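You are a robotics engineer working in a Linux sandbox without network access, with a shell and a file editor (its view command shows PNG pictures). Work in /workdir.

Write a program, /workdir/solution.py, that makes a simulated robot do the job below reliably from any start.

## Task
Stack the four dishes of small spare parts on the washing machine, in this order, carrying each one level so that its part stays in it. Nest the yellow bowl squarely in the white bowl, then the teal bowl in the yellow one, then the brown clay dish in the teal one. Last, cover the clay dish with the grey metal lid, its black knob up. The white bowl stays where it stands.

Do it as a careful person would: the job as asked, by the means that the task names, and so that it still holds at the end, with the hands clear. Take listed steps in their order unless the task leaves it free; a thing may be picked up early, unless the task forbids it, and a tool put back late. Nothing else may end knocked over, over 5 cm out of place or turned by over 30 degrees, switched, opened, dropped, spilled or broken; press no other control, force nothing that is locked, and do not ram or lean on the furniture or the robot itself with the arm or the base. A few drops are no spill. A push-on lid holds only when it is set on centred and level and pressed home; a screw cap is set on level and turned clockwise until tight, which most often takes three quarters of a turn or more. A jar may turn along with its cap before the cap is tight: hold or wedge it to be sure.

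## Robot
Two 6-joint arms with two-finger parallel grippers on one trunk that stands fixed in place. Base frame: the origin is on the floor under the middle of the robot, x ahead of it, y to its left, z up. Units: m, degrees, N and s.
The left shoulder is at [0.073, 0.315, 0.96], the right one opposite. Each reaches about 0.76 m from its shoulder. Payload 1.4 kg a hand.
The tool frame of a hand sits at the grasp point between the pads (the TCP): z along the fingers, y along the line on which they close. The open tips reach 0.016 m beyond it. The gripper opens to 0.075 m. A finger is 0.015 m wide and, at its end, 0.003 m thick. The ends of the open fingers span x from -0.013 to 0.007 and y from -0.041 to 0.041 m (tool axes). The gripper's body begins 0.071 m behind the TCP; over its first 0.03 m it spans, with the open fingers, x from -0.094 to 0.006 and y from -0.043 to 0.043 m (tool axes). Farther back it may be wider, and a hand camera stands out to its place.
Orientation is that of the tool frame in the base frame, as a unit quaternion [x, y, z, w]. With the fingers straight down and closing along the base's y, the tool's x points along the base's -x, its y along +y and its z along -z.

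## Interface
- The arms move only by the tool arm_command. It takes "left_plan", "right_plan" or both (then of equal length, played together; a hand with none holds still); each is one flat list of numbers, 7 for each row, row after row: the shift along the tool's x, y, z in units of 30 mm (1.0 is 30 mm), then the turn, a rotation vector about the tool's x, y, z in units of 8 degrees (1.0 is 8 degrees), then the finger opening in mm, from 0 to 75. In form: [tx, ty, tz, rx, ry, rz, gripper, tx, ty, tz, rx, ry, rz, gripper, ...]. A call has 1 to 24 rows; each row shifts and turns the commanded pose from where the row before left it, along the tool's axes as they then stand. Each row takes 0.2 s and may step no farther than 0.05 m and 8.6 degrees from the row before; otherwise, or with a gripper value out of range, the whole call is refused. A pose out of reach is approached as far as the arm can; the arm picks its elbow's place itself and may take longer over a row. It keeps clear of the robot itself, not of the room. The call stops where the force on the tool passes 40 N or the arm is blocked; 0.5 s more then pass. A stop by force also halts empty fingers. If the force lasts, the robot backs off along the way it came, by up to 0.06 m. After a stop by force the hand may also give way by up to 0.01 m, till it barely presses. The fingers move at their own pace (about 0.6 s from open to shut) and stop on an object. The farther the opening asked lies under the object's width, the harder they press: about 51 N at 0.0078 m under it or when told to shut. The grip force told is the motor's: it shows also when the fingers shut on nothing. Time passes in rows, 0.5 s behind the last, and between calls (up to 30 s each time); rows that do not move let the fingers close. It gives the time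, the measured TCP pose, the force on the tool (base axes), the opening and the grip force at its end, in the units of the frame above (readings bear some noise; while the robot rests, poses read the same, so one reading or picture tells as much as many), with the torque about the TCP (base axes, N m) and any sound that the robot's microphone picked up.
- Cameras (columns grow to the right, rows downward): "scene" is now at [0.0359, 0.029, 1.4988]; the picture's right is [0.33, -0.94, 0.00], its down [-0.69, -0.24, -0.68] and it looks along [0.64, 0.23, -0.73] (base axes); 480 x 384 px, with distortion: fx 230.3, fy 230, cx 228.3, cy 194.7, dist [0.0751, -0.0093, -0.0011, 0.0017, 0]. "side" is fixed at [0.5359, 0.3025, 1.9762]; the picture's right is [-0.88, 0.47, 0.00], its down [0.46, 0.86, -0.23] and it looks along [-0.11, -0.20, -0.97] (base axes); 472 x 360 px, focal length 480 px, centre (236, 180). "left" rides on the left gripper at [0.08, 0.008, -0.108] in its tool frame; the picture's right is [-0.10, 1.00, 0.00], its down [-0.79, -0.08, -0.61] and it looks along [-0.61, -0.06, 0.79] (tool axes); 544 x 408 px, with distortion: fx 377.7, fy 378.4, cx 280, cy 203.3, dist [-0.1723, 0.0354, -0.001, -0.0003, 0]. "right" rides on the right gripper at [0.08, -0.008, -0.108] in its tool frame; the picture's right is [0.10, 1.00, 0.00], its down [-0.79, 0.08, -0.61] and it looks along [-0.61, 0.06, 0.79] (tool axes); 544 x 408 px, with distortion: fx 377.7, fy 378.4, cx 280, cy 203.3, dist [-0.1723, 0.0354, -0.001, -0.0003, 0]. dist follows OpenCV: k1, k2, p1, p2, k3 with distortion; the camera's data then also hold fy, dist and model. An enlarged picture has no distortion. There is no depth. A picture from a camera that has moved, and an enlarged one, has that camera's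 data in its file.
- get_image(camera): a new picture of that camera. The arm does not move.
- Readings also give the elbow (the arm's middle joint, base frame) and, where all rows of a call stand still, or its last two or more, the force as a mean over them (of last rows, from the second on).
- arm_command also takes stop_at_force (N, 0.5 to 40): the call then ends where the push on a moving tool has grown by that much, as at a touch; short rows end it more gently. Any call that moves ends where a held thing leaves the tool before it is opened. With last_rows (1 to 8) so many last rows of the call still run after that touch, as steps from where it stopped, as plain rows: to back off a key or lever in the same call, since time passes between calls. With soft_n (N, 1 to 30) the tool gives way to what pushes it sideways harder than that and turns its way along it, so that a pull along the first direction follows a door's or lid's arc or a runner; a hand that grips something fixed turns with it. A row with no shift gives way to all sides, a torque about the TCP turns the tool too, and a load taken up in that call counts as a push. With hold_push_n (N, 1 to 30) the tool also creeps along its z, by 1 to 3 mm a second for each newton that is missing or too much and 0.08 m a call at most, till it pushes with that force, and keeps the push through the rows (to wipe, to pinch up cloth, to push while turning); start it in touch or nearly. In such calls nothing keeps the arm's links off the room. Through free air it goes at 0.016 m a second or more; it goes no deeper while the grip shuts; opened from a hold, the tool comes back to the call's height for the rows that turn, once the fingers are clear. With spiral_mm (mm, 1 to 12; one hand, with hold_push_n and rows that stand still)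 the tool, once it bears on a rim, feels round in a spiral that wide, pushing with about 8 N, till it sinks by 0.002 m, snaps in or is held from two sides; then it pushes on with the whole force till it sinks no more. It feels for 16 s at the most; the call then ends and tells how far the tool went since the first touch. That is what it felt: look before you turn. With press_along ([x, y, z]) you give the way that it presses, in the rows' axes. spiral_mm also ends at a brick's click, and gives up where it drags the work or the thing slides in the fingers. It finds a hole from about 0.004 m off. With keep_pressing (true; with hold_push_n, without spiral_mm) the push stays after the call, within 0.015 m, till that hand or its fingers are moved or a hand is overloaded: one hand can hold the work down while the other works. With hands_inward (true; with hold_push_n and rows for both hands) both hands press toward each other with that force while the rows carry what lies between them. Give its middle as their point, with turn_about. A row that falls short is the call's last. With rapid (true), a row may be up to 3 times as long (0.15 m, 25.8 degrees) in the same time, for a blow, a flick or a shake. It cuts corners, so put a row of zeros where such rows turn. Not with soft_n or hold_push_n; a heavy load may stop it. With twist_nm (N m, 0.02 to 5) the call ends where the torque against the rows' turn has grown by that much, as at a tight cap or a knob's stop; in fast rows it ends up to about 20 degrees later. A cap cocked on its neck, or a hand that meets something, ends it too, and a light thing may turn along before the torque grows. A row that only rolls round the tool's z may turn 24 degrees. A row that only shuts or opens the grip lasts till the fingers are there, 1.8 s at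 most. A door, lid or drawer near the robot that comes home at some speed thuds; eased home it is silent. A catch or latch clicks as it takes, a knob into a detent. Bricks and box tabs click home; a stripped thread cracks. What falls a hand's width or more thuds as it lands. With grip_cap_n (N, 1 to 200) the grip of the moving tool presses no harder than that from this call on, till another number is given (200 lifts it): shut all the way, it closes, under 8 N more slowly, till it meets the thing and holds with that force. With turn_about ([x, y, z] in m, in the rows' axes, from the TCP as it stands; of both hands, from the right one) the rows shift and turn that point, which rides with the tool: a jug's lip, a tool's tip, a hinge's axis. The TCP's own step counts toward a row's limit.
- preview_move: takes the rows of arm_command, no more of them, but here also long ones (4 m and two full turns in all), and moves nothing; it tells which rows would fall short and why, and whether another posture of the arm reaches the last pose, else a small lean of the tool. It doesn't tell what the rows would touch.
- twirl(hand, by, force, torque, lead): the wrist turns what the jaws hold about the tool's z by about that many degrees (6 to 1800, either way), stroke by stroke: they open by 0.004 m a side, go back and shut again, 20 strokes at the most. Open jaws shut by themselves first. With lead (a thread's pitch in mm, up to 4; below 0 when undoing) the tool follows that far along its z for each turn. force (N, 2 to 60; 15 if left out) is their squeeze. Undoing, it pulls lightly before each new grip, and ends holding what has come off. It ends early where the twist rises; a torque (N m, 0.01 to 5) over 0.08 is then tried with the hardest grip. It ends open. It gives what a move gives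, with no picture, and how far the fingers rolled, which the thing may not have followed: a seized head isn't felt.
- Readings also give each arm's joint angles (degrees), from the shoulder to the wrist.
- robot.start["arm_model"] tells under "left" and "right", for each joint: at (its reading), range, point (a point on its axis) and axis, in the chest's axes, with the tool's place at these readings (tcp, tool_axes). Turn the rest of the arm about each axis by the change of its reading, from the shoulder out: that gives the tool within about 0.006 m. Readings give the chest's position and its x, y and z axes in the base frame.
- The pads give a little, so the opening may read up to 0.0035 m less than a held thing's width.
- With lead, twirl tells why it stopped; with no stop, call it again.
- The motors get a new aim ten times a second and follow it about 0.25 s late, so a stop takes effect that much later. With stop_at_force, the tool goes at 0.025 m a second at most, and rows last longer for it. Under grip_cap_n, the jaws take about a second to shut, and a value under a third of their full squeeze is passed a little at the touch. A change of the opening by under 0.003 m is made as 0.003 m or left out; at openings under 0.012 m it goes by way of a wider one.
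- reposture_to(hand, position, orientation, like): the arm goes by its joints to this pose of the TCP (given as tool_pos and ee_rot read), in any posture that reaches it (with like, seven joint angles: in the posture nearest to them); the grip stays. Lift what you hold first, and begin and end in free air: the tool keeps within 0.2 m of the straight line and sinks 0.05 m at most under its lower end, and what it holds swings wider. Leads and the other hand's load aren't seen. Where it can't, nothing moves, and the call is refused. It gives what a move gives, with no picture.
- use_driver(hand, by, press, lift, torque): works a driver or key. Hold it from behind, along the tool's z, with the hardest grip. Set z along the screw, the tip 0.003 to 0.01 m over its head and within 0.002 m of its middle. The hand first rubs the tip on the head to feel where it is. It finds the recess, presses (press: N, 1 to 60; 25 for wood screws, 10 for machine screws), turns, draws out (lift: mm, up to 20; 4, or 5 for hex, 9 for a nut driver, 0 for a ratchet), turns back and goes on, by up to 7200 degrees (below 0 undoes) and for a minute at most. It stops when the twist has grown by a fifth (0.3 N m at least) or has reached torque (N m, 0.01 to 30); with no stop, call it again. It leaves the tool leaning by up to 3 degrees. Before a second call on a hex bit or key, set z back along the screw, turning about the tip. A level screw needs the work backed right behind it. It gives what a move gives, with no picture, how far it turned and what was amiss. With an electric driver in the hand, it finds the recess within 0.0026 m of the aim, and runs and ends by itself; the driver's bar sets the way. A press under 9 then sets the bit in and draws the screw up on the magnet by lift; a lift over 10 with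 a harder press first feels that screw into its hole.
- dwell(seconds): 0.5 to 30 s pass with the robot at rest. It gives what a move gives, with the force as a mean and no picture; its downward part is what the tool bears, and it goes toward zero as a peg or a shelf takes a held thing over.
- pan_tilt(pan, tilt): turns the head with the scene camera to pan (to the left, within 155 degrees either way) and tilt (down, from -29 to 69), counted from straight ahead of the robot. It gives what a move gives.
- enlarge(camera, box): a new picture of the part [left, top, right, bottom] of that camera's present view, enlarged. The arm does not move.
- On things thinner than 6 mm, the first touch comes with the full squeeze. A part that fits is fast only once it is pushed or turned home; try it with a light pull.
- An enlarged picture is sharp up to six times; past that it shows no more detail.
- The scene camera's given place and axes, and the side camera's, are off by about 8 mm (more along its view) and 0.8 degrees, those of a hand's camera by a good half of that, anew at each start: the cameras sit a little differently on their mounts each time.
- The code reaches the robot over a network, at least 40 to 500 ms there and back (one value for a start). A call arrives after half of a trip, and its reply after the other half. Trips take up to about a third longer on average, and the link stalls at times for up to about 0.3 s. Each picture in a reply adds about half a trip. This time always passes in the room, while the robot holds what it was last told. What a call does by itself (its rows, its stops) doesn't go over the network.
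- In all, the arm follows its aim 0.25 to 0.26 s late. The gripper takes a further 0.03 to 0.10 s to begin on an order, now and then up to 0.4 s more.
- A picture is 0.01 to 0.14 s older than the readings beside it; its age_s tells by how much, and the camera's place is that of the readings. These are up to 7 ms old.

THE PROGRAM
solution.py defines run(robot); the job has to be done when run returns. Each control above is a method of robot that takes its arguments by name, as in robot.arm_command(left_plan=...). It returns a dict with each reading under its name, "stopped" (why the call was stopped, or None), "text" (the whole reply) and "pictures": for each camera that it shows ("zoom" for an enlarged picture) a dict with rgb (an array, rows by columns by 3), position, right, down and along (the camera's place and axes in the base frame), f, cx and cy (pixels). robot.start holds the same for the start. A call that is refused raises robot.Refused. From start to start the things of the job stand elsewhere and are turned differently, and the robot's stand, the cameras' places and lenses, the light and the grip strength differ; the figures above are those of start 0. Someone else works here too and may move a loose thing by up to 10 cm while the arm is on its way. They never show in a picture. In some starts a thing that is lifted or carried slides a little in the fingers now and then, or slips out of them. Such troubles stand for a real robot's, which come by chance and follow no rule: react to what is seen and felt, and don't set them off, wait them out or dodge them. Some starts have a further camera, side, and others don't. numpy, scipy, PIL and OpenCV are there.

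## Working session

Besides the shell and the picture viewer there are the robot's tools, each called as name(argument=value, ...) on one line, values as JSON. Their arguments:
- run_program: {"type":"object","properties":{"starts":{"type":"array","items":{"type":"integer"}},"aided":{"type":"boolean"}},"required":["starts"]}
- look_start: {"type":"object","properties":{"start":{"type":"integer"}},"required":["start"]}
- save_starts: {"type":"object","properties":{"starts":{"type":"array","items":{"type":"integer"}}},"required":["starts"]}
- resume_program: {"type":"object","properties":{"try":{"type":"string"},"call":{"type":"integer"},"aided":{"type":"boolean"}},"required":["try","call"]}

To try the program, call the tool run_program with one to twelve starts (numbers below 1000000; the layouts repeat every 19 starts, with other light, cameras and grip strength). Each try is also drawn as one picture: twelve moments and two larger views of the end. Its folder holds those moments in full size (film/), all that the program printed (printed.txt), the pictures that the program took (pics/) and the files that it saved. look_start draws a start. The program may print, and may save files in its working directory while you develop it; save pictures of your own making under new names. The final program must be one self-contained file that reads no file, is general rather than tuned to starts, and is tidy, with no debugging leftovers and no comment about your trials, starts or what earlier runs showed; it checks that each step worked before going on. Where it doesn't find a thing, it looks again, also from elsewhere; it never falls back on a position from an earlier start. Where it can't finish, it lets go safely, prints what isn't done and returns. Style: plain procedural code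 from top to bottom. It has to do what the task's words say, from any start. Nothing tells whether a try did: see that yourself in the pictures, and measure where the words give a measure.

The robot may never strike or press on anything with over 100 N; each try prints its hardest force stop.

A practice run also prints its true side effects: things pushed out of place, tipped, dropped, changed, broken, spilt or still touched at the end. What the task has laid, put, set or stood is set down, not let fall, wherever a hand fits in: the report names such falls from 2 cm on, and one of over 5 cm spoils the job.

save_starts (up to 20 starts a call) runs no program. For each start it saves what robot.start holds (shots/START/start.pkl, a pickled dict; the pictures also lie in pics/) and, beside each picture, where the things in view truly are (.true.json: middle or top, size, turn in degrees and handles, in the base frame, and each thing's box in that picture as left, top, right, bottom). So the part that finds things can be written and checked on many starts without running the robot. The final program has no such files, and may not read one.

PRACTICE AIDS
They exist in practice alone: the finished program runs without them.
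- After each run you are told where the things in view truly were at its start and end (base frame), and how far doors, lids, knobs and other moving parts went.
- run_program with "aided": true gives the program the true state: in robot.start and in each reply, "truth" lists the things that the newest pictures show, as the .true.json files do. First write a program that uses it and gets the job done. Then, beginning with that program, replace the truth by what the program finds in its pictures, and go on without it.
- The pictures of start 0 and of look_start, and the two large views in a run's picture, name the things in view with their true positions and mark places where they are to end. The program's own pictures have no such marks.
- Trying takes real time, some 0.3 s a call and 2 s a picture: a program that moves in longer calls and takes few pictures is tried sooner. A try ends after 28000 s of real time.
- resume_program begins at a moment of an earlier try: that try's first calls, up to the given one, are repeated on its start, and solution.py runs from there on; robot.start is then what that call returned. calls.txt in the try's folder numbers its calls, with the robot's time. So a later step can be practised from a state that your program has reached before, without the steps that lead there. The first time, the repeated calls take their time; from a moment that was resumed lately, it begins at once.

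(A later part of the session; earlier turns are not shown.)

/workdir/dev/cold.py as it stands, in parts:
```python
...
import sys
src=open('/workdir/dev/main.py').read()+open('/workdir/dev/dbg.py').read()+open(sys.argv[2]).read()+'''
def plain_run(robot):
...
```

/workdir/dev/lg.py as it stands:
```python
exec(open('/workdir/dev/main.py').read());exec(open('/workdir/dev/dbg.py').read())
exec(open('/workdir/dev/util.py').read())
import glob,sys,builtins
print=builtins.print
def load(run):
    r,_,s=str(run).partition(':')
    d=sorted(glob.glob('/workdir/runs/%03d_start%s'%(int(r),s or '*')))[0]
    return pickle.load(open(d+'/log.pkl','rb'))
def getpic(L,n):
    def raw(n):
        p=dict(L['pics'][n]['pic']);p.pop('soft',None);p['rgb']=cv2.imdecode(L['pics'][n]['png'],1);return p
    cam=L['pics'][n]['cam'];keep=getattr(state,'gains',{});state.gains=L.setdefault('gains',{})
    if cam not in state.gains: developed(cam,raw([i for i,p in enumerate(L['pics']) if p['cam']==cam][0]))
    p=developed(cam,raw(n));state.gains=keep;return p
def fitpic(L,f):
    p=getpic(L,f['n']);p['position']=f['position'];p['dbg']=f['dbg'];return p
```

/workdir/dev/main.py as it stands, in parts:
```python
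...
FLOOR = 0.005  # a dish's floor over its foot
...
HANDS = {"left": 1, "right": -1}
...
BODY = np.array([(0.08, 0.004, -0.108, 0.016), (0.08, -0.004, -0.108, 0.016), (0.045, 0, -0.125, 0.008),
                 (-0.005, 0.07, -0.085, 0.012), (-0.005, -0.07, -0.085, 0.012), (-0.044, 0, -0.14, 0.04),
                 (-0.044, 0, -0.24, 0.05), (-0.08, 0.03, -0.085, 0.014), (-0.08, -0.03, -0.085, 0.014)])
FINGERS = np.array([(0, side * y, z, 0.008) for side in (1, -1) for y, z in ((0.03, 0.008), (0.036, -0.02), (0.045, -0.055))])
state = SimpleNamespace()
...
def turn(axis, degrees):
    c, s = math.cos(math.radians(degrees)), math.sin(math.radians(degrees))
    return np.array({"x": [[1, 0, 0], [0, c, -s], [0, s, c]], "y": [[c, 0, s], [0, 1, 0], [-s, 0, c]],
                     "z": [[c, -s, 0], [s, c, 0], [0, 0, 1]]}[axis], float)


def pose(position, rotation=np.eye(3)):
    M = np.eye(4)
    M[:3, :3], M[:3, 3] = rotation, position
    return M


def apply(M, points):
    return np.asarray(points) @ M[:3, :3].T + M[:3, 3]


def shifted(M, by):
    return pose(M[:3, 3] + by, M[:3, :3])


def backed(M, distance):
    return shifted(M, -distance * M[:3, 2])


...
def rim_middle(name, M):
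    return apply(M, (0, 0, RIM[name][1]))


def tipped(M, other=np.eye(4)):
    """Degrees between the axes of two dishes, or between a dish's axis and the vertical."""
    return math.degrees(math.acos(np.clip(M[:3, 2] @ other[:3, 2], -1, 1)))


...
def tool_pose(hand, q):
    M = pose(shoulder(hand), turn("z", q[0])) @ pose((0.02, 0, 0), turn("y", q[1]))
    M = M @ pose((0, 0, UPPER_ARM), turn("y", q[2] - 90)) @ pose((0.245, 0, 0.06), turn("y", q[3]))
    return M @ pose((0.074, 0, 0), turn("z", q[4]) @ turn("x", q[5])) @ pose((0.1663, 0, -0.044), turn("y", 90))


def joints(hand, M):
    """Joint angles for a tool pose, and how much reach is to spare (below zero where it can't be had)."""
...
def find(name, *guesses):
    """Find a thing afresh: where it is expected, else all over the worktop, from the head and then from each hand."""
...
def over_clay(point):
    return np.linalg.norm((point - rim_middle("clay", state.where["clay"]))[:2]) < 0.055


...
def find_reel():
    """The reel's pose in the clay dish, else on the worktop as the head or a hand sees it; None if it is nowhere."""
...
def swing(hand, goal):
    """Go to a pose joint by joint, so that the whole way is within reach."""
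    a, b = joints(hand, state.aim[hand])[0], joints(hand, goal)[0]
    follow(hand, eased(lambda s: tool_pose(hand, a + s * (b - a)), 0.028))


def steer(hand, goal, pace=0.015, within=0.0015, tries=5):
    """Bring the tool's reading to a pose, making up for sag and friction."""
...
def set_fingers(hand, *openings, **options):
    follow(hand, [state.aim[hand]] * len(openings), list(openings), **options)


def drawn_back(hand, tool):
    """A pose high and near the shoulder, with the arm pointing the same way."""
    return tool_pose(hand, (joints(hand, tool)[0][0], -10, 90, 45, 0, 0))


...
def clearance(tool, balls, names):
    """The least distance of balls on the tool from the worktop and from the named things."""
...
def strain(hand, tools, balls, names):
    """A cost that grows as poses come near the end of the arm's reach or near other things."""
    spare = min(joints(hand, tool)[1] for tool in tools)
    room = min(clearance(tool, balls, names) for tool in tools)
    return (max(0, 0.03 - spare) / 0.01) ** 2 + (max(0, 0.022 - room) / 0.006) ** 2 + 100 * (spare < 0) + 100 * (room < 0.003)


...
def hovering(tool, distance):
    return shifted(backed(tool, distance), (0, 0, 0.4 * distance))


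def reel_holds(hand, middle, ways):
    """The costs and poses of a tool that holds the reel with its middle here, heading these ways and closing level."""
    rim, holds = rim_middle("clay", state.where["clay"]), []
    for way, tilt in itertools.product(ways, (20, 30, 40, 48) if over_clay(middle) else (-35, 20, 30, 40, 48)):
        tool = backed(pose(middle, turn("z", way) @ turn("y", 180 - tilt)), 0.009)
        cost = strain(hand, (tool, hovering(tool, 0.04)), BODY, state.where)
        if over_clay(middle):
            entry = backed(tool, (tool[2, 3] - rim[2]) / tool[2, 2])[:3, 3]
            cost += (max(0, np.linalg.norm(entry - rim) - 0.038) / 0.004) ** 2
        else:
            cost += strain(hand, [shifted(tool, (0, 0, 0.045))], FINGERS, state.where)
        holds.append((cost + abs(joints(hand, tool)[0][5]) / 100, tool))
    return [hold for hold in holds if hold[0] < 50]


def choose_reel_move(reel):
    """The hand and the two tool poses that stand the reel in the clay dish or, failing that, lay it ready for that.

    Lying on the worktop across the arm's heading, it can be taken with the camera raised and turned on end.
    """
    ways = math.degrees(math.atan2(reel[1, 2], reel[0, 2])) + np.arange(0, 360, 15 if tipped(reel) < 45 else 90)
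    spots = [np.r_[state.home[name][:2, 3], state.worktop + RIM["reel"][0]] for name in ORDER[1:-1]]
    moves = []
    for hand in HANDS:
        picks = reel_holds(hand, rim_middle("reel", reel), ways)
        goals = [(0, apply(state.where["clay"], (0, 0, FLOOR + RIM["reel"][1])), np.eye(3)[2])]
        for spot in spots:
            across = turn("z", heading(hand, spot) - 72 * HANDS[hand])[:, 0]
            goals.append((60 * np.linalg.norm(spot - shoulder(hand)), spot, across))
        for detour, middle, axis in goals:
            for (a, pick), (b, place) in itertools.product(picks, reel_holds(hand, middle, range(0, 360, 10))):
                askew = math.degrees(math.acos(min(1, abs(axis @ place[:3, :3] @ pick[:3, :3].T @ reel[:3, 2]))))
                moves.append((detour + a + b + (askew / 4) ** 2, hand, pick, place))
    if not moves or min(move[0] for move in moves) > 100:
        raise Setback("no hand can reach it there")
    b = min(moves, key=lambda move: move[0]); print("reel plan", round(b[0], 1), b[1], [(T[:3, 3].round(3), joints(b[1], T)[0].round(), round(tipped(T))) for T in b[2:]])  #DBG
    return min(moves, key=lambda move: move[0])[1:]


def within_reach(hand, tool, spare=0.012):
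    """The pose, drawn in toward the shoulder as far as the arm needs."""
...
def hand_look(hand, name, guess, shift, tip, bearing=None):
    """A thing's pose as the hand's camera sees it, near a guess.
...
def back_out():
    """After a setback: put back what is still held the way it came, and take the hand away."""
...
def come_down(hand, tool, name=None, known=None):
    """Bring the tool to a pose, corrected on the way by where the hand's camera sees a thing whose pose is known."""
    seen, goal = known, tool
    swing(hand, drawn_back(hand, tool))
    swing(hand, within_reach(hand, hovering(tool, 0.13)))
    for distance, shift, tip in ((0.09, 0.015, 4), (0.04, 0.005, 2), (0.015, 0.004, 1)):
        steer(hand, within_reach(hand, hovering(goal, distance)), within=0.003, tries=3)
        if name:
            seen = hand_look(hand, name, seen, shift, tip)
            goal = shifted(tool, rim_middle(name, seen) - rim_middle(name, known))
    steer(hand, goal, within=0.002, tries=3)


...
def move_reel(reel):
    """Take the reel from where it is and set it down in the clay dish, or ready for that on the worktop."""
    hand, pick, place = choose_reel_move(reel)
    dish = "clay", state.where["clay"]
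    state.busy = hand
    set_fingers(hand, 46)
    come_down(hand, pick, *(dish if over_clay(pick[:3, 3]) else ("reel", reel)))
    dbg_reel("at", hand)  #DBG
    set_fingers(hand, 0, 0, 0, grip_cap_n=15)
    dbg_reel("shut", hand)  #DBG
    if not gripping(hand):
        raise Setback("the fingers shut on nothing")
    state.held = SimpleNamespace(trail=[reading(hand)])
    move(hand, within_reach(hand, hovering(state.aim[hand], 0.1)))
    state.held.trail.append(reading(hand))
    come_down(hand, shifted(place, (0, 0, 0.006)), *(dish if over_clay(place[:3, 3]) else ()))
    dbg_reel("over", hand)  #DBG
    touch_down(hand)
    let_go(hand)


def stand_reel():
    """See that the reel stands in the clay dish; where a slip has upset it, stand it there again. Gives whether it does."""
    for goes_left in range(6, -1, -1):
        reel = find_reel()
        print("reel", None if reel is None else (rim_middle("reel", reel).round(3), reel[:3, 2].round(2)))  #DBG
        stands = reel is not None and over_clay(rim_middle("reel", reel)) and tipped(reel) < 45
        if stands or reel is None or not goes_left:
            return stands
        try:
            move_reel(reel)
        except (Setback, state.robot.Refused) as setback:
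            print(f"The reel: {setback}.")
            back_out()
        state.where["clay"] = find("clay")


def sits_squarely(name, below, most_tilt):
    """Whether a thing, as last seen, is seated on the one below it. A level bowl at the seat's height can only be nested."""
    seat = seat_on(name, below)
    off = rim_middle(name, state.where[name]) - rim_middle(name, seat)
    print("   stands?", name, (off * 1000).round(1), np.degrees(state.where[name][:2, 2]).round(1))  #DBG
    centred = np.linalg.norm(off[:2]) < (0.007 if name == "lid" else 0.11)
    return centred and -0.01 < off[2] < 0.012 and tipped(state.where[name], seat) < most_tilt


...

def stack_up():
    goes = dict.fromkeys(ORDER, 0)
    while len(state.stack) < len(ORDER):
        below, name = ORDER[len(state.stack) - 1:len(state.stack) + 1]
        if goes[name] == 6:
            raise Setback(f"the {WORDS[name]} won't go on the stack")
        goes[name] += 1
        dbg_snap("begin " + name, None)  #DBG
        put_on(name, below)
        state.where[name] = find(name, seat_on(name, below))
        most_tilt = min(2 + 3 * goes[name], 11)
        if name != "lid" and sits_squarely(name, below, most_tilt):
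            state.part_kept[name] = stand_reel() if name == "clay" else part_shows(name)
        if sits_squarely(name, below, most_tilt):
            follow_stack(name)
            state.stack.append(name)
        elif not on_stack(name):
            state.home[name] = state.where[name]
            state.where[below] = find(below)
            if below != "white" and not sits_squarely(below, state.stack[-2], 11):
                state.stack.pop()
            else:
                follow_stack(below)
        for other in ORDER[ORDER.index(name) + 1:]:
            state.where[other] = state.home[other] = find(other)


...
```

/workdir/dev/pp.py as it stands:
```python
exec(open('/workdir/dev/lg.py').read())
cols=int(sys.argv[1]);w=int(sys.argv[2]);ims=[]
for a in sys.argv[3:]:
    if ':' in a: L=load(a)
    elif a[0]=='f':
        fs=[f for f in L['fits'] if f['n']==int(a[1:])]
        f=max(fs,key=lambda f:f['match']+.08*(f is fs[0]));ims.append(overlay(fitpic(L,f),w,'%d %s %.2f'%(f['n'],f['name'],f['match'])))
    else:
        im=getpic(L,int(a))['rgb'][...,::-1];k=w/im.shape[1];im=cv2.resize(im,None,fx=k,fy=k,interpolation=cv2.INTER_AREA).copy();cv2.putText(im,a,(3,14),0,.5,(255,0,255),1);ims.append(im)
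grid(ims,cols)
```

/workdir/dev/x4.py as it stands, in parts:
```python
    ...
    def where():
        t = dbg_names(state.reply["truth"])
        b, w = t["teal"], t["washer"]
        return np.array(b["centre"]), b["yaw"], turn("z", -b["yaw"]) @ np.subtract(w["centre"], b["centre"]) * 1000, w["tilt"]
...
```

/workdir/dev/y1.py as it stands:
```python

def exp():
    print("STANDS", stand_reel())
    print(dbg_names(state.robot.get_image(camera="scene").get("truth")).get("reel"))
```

resume_program(try="038_start95", call=212, aided=true)

```text
start 95: the program ran to its end; ended at 439 s after 74 calls; force stops 0; side effects: reel tipped; picture: runs/042_start95/film.png
truly, at the start (base frame, m): plastic bowl middle [0.45, 0.314, 0.883], turned 90.0 degrees; breakfast bowl top [0.51, 0.114, 0.855], turned 90.0 degrees; plastic bowl middle [0.63, -0.076, 0.883], turned 90.0 degrees; mill bowl top [0.45, 0.314, 0.855], turned 90.0 degrees; clay bowl middle [0.63, 0.294, 0.878], turned 90.0 degrees; fruit bowl top [0.63, -0.076, 0.855], turned 90.0 degrees; pot lid middle [0.45, -0.096, 0.873], turned 90.0 degrees; tumble dryer power button middle [0.334, 0.62, 0.76], slid to -0.0 (shut 0.0, open 0.002); tumble dryer start button middle [0.334, 0.515, 0.76], slid to -0.0 (shut 0.0, open 0.002); clothes peg middle [0.416, 0.624, 0.855], turned 53.0 degrees; arm of a yellow peg middle [0.426, 0.619, 0.855], turned to -0.0 degrees (shut 0.0, open 22.0); clothes peg middle [0.433, 0.52, 0.855], turned 121.0 degrees; arm of a red peg middle [0.441, 0.527, 0.855], turned to -0.0 degrees (shut 0.0, open 22.0); clothes peg middle [0.456, 0.58, 0.855], turned 113.0 degrees; clothes peg middle [0.431, 0.685, 0.855], turned -164.0 degrees; arm of a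 blue peg middle [0.465, 0.586, 0.855], turned to -0.0 degrees (shut 0.0, open 22.0)
truly, at the end (base frame, m): plastic bowl middle [0.511, 0.114, 0.905], turned 67.0 degrees; breakfast bowl top [0.51, 0.114, 0.855], turned 89.0 degrees; plastic bowl middle [0.509, 0.115, 0.932], turned 103.0 degrees; mill bowl top [0.512, 0.114, 0.877], turned 67.0 degrees; clay bowl middle [0.513, 0.113, 0.965], turned 112.0 degrees; fruit bowl top [0.51, 0.115, 0.904], turned 103.0 degrees; pot lid middle [0.45, -0.096, 0.873], turned 90.0 degrees; clothes peg middle [0.433, 0.52, 0.855], turned 121.0 degrees; arm of a red peg middle [0.441, 0.527, 0.855], turned to -0.0 degrees (shut 0.0, open 22.0); clothes peg middle [0.456, 0.58, 0.855], turned 113.0 degrees; arm of a blue peg middle [0.465, 0.586, 0.855], turned to -0.0 degrees (shut 0.0, open 22.0); arm of a yellow peg middle [0.426, 0.619, 0.855], turned to -0.0 degrees (shut 0.0, open 22.0); clothes peg middle [0.416, 0.624, 0.855], turned 53.0 degrees; arm of a green peg middle [0.521, 0.571, 0.855], turned to -0.0 degrees (shut 0.0, open 22.0); clothes peg middle [0.529, 0.532, 0.855], turned 4.0 degrees; arm of a yellow peg middle [0.532, 0.521, 0.855], turned to -0.0 degrees (shut 0.0, open 22.0)
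truly, parts that move: tumble dryer power button slides from 0 (shut) to 2 (open) mm: -0 at the start, -0 to -0 on the way, -0 at the end; tumble dryer start button slides from 0 (shut) to 2 (open) mm: -0 at the start, -0 to -0 on the way, -0 at the end; arm of a yellow peg turns from 0 (shut) to 22 (open) degrees: -0 at the start, -0 to -0 on the way, -0 at the end; arm of a red peg turns from 0 (shut) to 22 (open) degrees: -0 at the start, -0 to -0 on the way, -0 at the end; arm of a blue peg turns from 0 (shut) to 22 (open) degrees: -0 at the start, -0 to -0 on the way, -0 at the end; washing machine start button slides from 0 (shut) to 2 (open) mm: -0 at the start, -0 to -0 on the way, -0 at the end; arm of a green peg turns from 0 (shut) to 22 (open) degrees: -0 at the start, -0 to -0 on the way, -0 at the end; arm of a yellow peg turns from 0 (shut) to 22 (open) degrees: -0 at the start, -0 to -0 on the way, -0 at the end
  !! t 301.2 left hand out of reach, approached as far as the arm can row 11 (row 11: joint 4 at its end (1 is at the sh
The reel: the left arm didn't get there: out of reach.
  !! t 319.4 left hand out of reach, approached as far as the arm can row 11 (row 11: joint 4 at its end (1 is at the sh
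The reel: the left arm didn't get there: out of reach.
  !! t 336.9 left hand out of reach, approached as far as the arm can row 11 (row 11: joint 4 at its end (1 is at the sh
The reel: the left arm didn't get there: out of reach.
  !! t 374.9 left hand out of reach, approached as far as the arm can row 8 (row 8: joint 4 at its end (1 is at the shou
The reel: the left arm didn't get there: out of reach.
  !! t 411.4 left hand out of reach, approached as far as the arm can row 10 (row 10: joint 4 at its end (1 is at the sh
The reel: the left arm didn't get there: out of reach.
  !! t 430.5 left hand out of reach, approached as far as the arm can row 10 (row 10: joint 4 at its end (1 is at the sh
The reel: the left arm didn't get there: out of reach.
```

```bash
cd /workdir && cut -c1-210 runs/042_start95/dbg.txt | grep -v "scene reel" | head -70
```

```text
  fit 1 left fingers d [-8.9 -8.7  1.3] tilt  m 0.94 c 0 dbt 0.4
  fit 2 right fingers d [ 3.5 -2.3 -7. ] tilt  m 0.92 c 0 dbt 0.5
  fit 3 scene clay d [-6.  13.3  0.1] tilt [-0.9  0.6] m 0.70 c 1 dbt 1.2 err [-6. 13. -5.]
  fit 5 scene lid d [ 1.6 -2.2 -3.9] tilt [ 0.4 -0.3] m 0.86 c 1 dbt 1.1 err [-6. 14. -4.]
worktop 0.846063191477427 clay [0.5048 0.1276 0.9401] [0.51, 0.115, 0.973] lid [ 0.4441 -0.0821  0.8461] 0.4923682065738601
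reel (array([0.486, 0.135, 0.96 ]), array([ 0.91,  0.41, -0.01]))
reel plan 24.8 left [(array([0.484, 0.139, 0.968]), array([-17.,  28.,  73.,  58., -22.,  45.]), 150), (array([0.442, 0.327, 0.869]), array([  3.,  20., 106.,  34.,   6., -16.]), 160)]
  !! t 301.2 left hand out of reach, approached as far as the arm can row 11 (row 11: joint 4 at its end (1 is at the shoulder); short by 0.003 m and 5.0 degrees)
The reel: the left arm didn't get there: out of reach.
  fit 7 scene clay d [-0.9 -0.2  0.9] tilt [-0.8  0.6] m 0.81 c 1 dbt 1.3 err [-7. 13. -4.]
reel (array([0.485, 0.134, 0.962]), array([ 0.91,  0.41, -0.01]))
reel plan 24.8 left [(array([0.483, 0.138, 0.969]), array([-17.,  28.,  73.,  58., -22.,  45.]), 150), (array([0.442, 0.327, 0.869]), array([  3.,  20., 106.,  34.,   6., -16.]), 160)]
  !! t 319.4 left hand out of reach, approached as far as the arm can row 11 (row 11: joint 4 at its end (1 is at the shoulder); short by 0.003 m and 5.0 degrees)
The reel: the left arm didn't get there: out of reach.
  fit 9 scene clay d [ 0.2  0.1 -0.3] tilt [-0.8  0.7] m 0.82 c 1 dbt 1.3 err [-6. 13. -4.]
reel (array([0.484, 0.134, 0.962]), array([ 0.91,  0.41, -0.02]))
reel plan 24.8 left [(array([0.483, 0.138, 0.97 ]), array([-17.,  28.,  73.,  58., -22.,  45.]), 150), (array([0.442, 0.327, 0.869]), array([  3.,  20., 106.,  34.,   6., -16.]), 160)]
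  !! t 336.9 left hand out of reach, approached as far as the arm can row 11 (row 11: joint 4 at its end (1 is at the shoulder); short by 0.004 m and 5.0 degrees)
The reel: the left arm didn't get there: out of reach.
  fit 11 scene clay d [-0.  0.  0.] tilt [-0.8  0.7] m 0.81 c 1 dbt 1.3 err [-6. 13. -4.]
reel (array([0.485, 0.134, 0.961]), array([ 0.91,  0.41, -0.01]))
reel plan 24.8 left [(array([0.483, 0.138, 0.969]), array([-17.,  28.,  73.,  58., -22.,  45.]), 150), (array([0.442, 0.327, 0.869]), array([  3.,  20., 106.,  34.,   6., -16.]), 160)]
  fit 13 left clay d [  9.9 -15.9  12.4] tilt [-2.8  2. ] m 0.69 c 1 dbt 0.6 err [ 4. -4.  8.]
  fit 14 left clay d [-1.8  0.1 -1.7] tilt [-2.6  2.4] m 0.64 c 1 dbt 0.2 err [ 3. -4.  7.]
  fit 15 left clay d [-1.6 -1.1 -0.3] tilt [-2.5  2.4] m 0.51 c 1 dbt 0.2 err [ 1. -5.  6.]
  at t 370.1 w 0.0451 F [0.8, -1.3, 1.8] tcp [0.491 0.122 0.98 ] lag [18.  2. 11.] | reel [0.496, 0.121, 0.96] 87 | clay [0.512, 0.114, 0.971] 5
  shut t 372.6 w 0.0315 F [-1.5, 0.7, 0.0] tcp [0.49  0.122 0.976] lag [17.  3.  7.] | reel [0.494, 0.118, 0.962] 90 | clay [0.512, 0.114, 0.971] 6
  !! t 374.9 left hand out of reach, approached as far as the arm can row 8 (row 8: joint 4 at its end (1 is at the shoulder); short by 0.006 m and 0.0 degrees)
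The reel: the left arm didn't get there: out of reach.
  fit 16 scene clay d [-2.  -0.  -8.8] tilt [-10.3   3.1] m 0.81 c 1 dbt 1.3 err [-7. 14. -5.]
reel (array([0.485, 0.126, 0.954]), array([0.83, 0.55, 0.08]))
reel plan 25.7 left [(array([0.483, 0.13 , 0.962]), array([-18.,  26.,  78.,  51., -18.,  34.]), 150), (array([0.439, 0.326, 0.867]), array([  0.,   8., 130.,   4.,  13., -15.]), 140)]
  !! t 411.4 left hand out of reach, approached as far as the arm can row 10 (row 10: joint 4 at its end (1 is at the shoulder); short by 0.004 m and 4.0 degrees)
The reel: the left arm didn't get there: out of reach.
  fit 18 scene clay d [ 0.1  0.  -0. ] tilt [-10.3   3. ] m 0.82 c 1 dbt 1.3 err [-7. 14. -5.]
reel (array([0.485, 0.126, 0.954]), array([0.83, 0.55, 0.08]))
reel plan 25.7 left [(array([0.483, 0.13 , 0.962]), array([-18.,  26.,  78.,  52., -18.,  34.]), 150), (array([0.439, 0.326, 0.867]), array([  0.,   8., 130.,   4.,  13., -15.]), 140)]
  !! t 430.5 left hand out of reach, approached as far as the arm can row 10 (row 10: joint 4 at its end (1 is at the shoulder); short by 0.004 m and 4.0 degrees)
The reel: the left arm didn't get there: out of reach.
  fit 20 scene clay d [ 0.  0. -0.] tilt [-10.4   3. ] m 0.83 c 1 dbt 1.3 err [-7. 14. -5.]
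reel (array([0.485, 0.126, 0.954]), array([0.83, 0.55, 0.08]))
STANDS False
None
```

```bash
cd /workdir && python3 dev/pp.py 3 420 42:95 12 f13 f14 f15 15 16
```

```text
(no output)
```

View /workdir/pics/m.png

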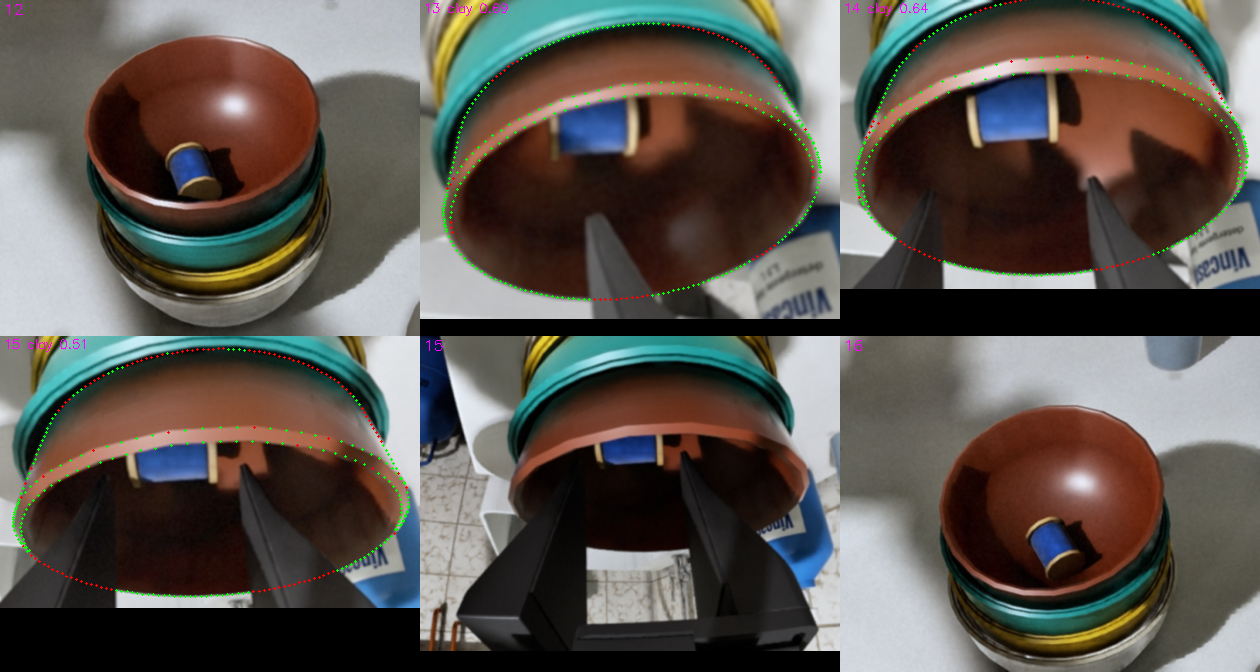

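```bash
cd /workdir && python3 - <<'E'
s=open('dev/main.py').read()
def rep(a,b,n=1):
    global s
    assert s.count(a)==n,(a,s.count(a))
    s=s.replace(a,b)
a=s.index('def reel_holds(');b=s.index('def choose_reel_move(')
s=s[:a]+'''def room_in_clay(tool):
    """How far the half-open fingers stay from the inside of the clay dish."""
    back = np.arange(-0.07, 0.017, 0.004)
    wide = np.interp(back, (-0.07, -0.012, 0.016), (0.053, 0.029, 0.024))
    edges = np.concatenate([np.c_[np.full(len(back), 0.006), side * wide, back] for side in (1, -1)])
    x, y, z = apply(np.linalg.inv(state.where["clay"]) @ tool, edges).T
    return (np.interp(z, (FLOOR, 0.027, 0.056, 0.07), (0.031, 0.0605, 0.0645, 0.09)) - np.hypot(x, y)).min()


def reel_holds(hand, middle, ways, depth):
    """The costs and poses of a tool that holds the reel with its middle here, heading these ways and closing level."""
    holds = []
    for way, tilt in itertools.product(ways, (10, 20, 30, 40, 48) + (() if over_clay(middle) else (-35,))):
        tool = backed(pose(middle, turn("z", way) @ turn("y", 180 - tilt)), depth)
        cost = strain(hand, [hovering(tool, distance) for distance in (0, 0.04, 0.08)], BODY, state.where)
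        if over_clay(middle):
            cost += (max(0, 0.009 - room_in_clay(tool)) / 0.003) ** 2
        else:
            cost += strain(hand, [shifted(tool, (0, 0, 0.045))], FINGERS, state.where)
        holds.append((cost + abs(joints(hand, tool)[0][5]) / 100, tool))
    return [hold for hold in holds if hold[0] < 70]


'''+s[b:]
rep('''        picks = reel_holds(hand, rim_middle("reel", reel), ways)
''','''        picks = reel_holds(hand, source, ways, 0.014 if over_clay(source) else 0.009)
''')
rep('''    moves = []
    for hand in HANDS:
        picks''','''    source, moves = rim_middle("reel", reel), []
    for hand in HANDS:
        picks''')
rep('''reel_holds(hand, middle, range(0, 360, 10))''','''reel_holds(hand, middle, range(0, 360, 10), 0.009)''')
rep('''    swing(hand, within_reach(hand, hovering(tool, 0.13)))
    for distance, shift, tip in ((0.09, 0.015, 4), (0.04, 0.005, 2), (0.015, 0.004, 1)):
        steer(hand, within_reach(hand, hovering(goal, distance)), within=0.003, tries=3)
        if name:
            seen = hand_look(hand, name, seen, shift, tip)
            goal = shifted(tool, rim_middle(name, seen) - rim_middle(name, known))
    steer(hand, goal, within=0.002, tries=3)
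''','''    swing(hand, within_reach(hand, hovering(tool, 0.09)))
    for distance, shift, tip in ((0.04, 0.015, 4), (0.02, 0.005, 2), (0, 0.004, 1)):
        if name:
            seen = hand_look(hand, name, seen, shift, tip)
            goal = shifted(tool, rim_middle(name, seen) - rim_middle(name, known))
        steer(hand, hovering(goal, distance), within=0.002, tries=3 if distance else 1)
''')
rep('''hovering(state.aim[hand], 0.1)))''','''hovering(state.aim[hand], 0.08)))''')
rep('''    set_fingers(hand, 46)
''','''    set_fingers(hand, 44)
''')
a=s.index('def stand_reel(');b=s.index('def sits_squarely(')
s=s[:a]+s[b:]
rep('''def stack_up():''','''def stand_reel(most_tilt):
    """Whether the reel stands in the clay dish. Where a slip has upset it, it is stood there again."""
    for goes_left in range(5, -1, -1):
        reel = find_reel()
        print("reel", None if reel is None else (rim_middle("reel", reel).round(3), reel[:3, 2].round(2)))  #DBG
        stands = reel is not None and over_clay(rim_middle("reel", reel)) and tipped(reel) < 45
        if stands or reel is None or not goes_left or not sits_squarely("clay", "teal", most_tilt):
            return stands
        try:
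            move_reel(reel)
        except (Setback, state.robot.Refused) as setback:
            print(f"The reel: {setback}.")
            back_out()
        state.where["clay"] = find("clay")


def stack_up():''')
rep('stand_reel() if','stand_reel(most_tilt) if')
open('dev/main.py','w').write(s)
E
cat > dev/plan_reel.py <<'E'
exec(open('/workdir/dev/lg.py').read())
import time
rng=np.random.default_rng(1)
keep=print
for W in ((0.481,0.05),(0.51,.114),(0.56,-0.032),(0.56,.052),(0.616,0.1),(0.604,0.05)):
    W=np.array(W);state.worktop=.85
    state.where={n:pose((*W,z)) for n,z in (('white',.85),('yellow',.872),('teal',.90),('clay',.94))}
    state.where['lid']=pose((*(W+(-.06,-.21)),.85))
    state.home={n:pose((*(W+d),.85)) for n,d in (('yellow',(-.06,.2)),('teal',(.12,-.19)),('clay',(.12,.18)))}
    o=[]
    for a in range(0,180,15):
        b=rng.uniform(0,6.3);R=turn('z',a)@turn('y',90);reel=pose(np.r_[W+.017*np.array([np.cos(b),np.sin(b)]),.959]-R[:,2]*.016,R)
        t=''
        for k in range(3):
            print=lambda *a:None
            try: hand,pick,place=choose_reel_move(reel)
            except Setback as e: t+='X';break
            for T in (pick,place):
                if over_clay(T[:3,3]): t+='%s r%.0f t%.0f s%.0f,'%(hand[0],1000*room_in_clay(T),180-tipped(T),1000*joints(hand,T)[1])
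                qa,qb=joints(hand,drawn_back(hand,T))[0],joints(hand,within_reach(hand,hovering(T,.09)))[0]
                c=min(clearance(tool_pose(hand,qa+s*(qb-qa)),np.r_[BODY,FINGERS],state.where) for s in np.linspace(0,1,15))
                if c<.025: t+='!%.0f '%(c*1000)
            reel=place@np.linalg.inv(pick)@reel
            if over_clay(reel[:3,3]): break
        o.append(t+str(k+1))
    keep(W,' | '.join(o))
E
python3 dev/plan_reel.py; sed -i 's/stand_reel()/stand_reel(8)/' dev/y1.py; python3 dev/cold.py 4 dev/y1.py
```

```text
[0.481 0.05 ] l r6 t30 s64,l r9 t40 s109,2 | l r10 t40 s55,l r9 t40 s109,2 | l r2 t30 s51,l r9 t40 s109,2 | l r11 t40 s92,l r9 t40 s109,2 | l r2 t30 s77,l r9 t40 s109,2 | l r5 t30 s76,l r9 t40 s109,2 | l r2 t40 s77,l r9 t40 s109,2 | l r-8 t40 s83,l r9 t40 s109,2 | l r3 t30 s65,l r9 t40 s109,2 | l r7 t30 s51,l r9 t40 s109,2 | l r7 t30 s58,l r9 t40 s109,2 | l r3 t30 s72,l r9 t40 s109,2
[0.51  0.114] l r2 t30 s73,l r9 t40 s111,2 | l r10 t48 s74,l r9 t40 s111,2 | l r5 t30 s57,l r9 t40 s111,2 | l r3 t30 s75,l r9 t40 s111,2 | l r5 t30 s62,l r9 t40 s111,2 | l r4 t30 s81,l r9 t40 s111,2 | l r5 t30 s64,l r9 t40 s111,2 | l r5 t30 s57,l r9 t40 s111,2 | l r10 t40 s81,l r9 t40 s111,2 | l r2 t30 s68,l r9 t40 s111,2 | l r3 t30 s81,l r9 t40 s111,2 | l r15 t40 s98,l r9 t40 s111,2
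[ 0.56  -0.032] l r7 t48 s8,l r9 t40 s12,2 | X1 | l r-16 t48 s44,l r-1 t48 s47,2 | l r-7 t40 s21,l r-1 t48 s47,2 | l r-4 t40 s14,l r-1 t48 s47,2 | l r9 t48 s28,l r-1 t48 s47,2 | r r-5 t40 s40,l r-1 t48 s47,3 | r r11 t40 s25,l r-1 t48 s47,3 | r r-6 t40 s57,l r-1 t48 s47,3 | l r1 t48 s36,l r9 t40 s12,2 | l r-6 t40 s17,l r-1 t48 s47,2 | l r7 t48 s26,l r9 t40 s12,2
[0.56  0.052] l r14 t40 s27,l r9 t40 s49,2 | l r-14 t48 s42,l r9 t40 s49,2 | l r-8 t40 s44,l r9 t40 s49,2 | l r1 t40 s33,l r9 t40 s49,2 | l r-5 t40 s54,l r9 t40 s49,2 | l r9 t40 s35,l r9 t40 s49,2 | l r-7 t40 s43,l r9 t40 s49,2 | l r-2 t40 s27,l r9 t40 s49,2 | l r10 t48 s47,l r9 t40 s49,2 | l r-8 t40 s58,l r9 t40 s49,2 | l r-7 t40 s64,l r9 t40 s49,2 | l r-1 t40 s41,l r9 t40 s49,2
[0.616 0.1  ] l r4 t40 s11,l r-1 t48 s55,2 | l r-11 t48 s15,l r-1 t48 s55,2 | l r-5 t48 s22,l r-1 t48 s55,2 | l r2 t48 s35,l r-1 t48 s55,2 | l r-5 t40 s19,l r-1 t48 s55,2 | l r4 t40 s12,l r-1 t48 s55,2 | l r0 t40 s15,l r-1 t48 s55,2 | l r7 t48 s20,l r-1 t48 s55,2 | X1 | l r9 t48 s30,l r-1 t48 s55,2 | l r7 t48 s42,l r-1 t48 s55,2 | l r-4 t40 s37,l r-1 t48 s55,2
[0.604 0.05 ] l r-5 t40 s13,l r-1 t48 s48,2 | X1 | l r-8 t48 s26,l r-1 t48 s48,2 | l r-5 t48 s38,l r-1 t48 s48,2 | l r3 t48 s38,l r-1 t48 s48,2 | l r-7 t40 s23,l r-1 t48 s48,2 | l r-11 t48 s41,l r-1 t48 s48,2 | X1 | l r8 t48 s11,l r9 t40 s13,2 | l r1 t48 s25,l r9 t40 s13,2 | l r-3 t40 s11,l r-1 t48 s48,2 | l r-5 t40 s28,l r-1 t48 s48,2
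```

resume_program(try="038_start95", call=212, aided=true)

```text
start 95: the program ran to its end; ended at 424 s after 86 calls; force stops 0; side effects: none; picture: runs/043_start95/film.png
truly, at the start (base frame, m): plastic bowl middle [0.45, 0.314, 0.883], turned 90.0 degrees; breakfast bowl top [0.51, 0.114, 0.855], turned 90.0 degrees; plastic bowl middle [0.63, -0.076, 0.883], turned 90.0 degrees; mill bowl top [0.45, 0.314, 0.855], turned 90.0 degrees; clay bowl middle [0.63, 0.294, 0.878], turned 90.0 degrees; fruit bowl top [0.63, -0.076, 0.855], turned 90.0 degrees; pot lid middle [0.45, -0.096, 0.873], turned 90.0 degrees; tumble dryer power button middle [0.334, 0.62, 0.76], slid to -0.0 (shut 0.0, open 0.002); tumble dryer start button middle [0.334, 0.515, 0.76], slid to -0.0 (shut 0.0, open 0.002); clothes peg middle [0.416, 0.624, 0.855], turned 53.0 degrees; arm of a yellow peg middle [0.426, 0.619, 0.855], turned to -0.0 degrees (shut 0.0, open 22.0); clothes peg middle [0.433, 0.52, 0.855], turned 121.0 degrees; arm of a red peg middle [0.441, 0.527, 0.855], turned to -0.0 degrees (shut 0.0, open 22.0); clothes peg middle [0.456, 0.58, 0.855], turned 113.0 degrees; clothes peg middle [0.431, 0.685, 0.855], turned -164.0 degrees; arm of a blue peg middle [0.465, 0.586, 0.855], turned to -0.0 degrees (shut 0.0, open 22.0)
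truly, at the end (base frame, m): plastic bowl middle [0.511, 0.114, 0.905], turned 67.0 degrees; plastic bowl middle [0.508, 0.115, 0.937], turned 97.0 degrees; clay bowl middle [0.511, 0.114, 0.971], turned 106.0 degrees; fruit bowl top [0.508, 0.116, 0.909], turned 97.0 degrees; pot lid middle [0.45, -0.096, 0.873], turned 90.0 degrees; clothes peg middle [0.433, 0.52, 0.855], turned 121.0 degrees; arm of a red peg middle [0.441, 0.527, 0.855], turned to -0.0 degrees (shut 0.0, open 22.0); clothes peg middle [0.456, 0.58, 0.855], turned 113.0 degrees; arm of a blue peg middle [0.465, 0.586, 0.855], turned to -0.0 degrees (shut 0.0, open 22.0); arm of a yellow peg middle [0.426, 0.619, 0.855], turned to -0.0 degrees (shut 0.0, open 22.0); clothes peg middle [0.416, 0.624, 0.855], turned 53.0 degrees; arm of a green peg middle [0.521, 0.571, 0.855], turned to -0.0 degrees (shut 0.0, open 22.0); clothes peg middle [0.529, 0.532, 0.855], turned 4.0 degrees; arm of a yellow peg middle [0.532, 0.521, 0.855], turned to -0.0 degrees (shut 0.0, open 22.0); clothes peg middle [0.524, 0.581, 0.855], turned -28.0 degrees; clothes peg middle [0.431, 0.685, 0.855], turned -164.0 degrees
truly, parts that move: tumble dryer power button slides from 0 (shut) to 2 (open) mm: -0 at the start, -0 to -0 on the way, -0 at the end; tumble dryer start button slides from 0 (shut) to 2 (open) mm: -0 at the start, -0 to -0 on the way, -0 at the end; arm of a yellow peg turns from 0 (shut) to 22 (open) degrees: -0 at the start, -0 to -0 on the way, -0 at the end; arm of a red peg turns from 0 (shut) to 22 (open) degrees: -0 at the start, -0 to -0 on the way, -0 at the end; arm of a blue peg turns from 0 (shut) to 22 (open) degrees: -0 at the start, -0 to -0 on the way, -0 at the end; arm of a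 yellow peg turns from 0 (shut) to 22 (open) degrees: -0 at the start, -0 to -0 on the way, -0 at the end; arm of a green peg turns from 0 (shut) to 22 (open) degrees: -0 at the start, -0 to -0 on the way, -0 at the end; arm of a yellow peg turns from 0 (shut) to 22 (open) degrees: -0 at the start, -0 to -0 on the way, -0 at the end
```

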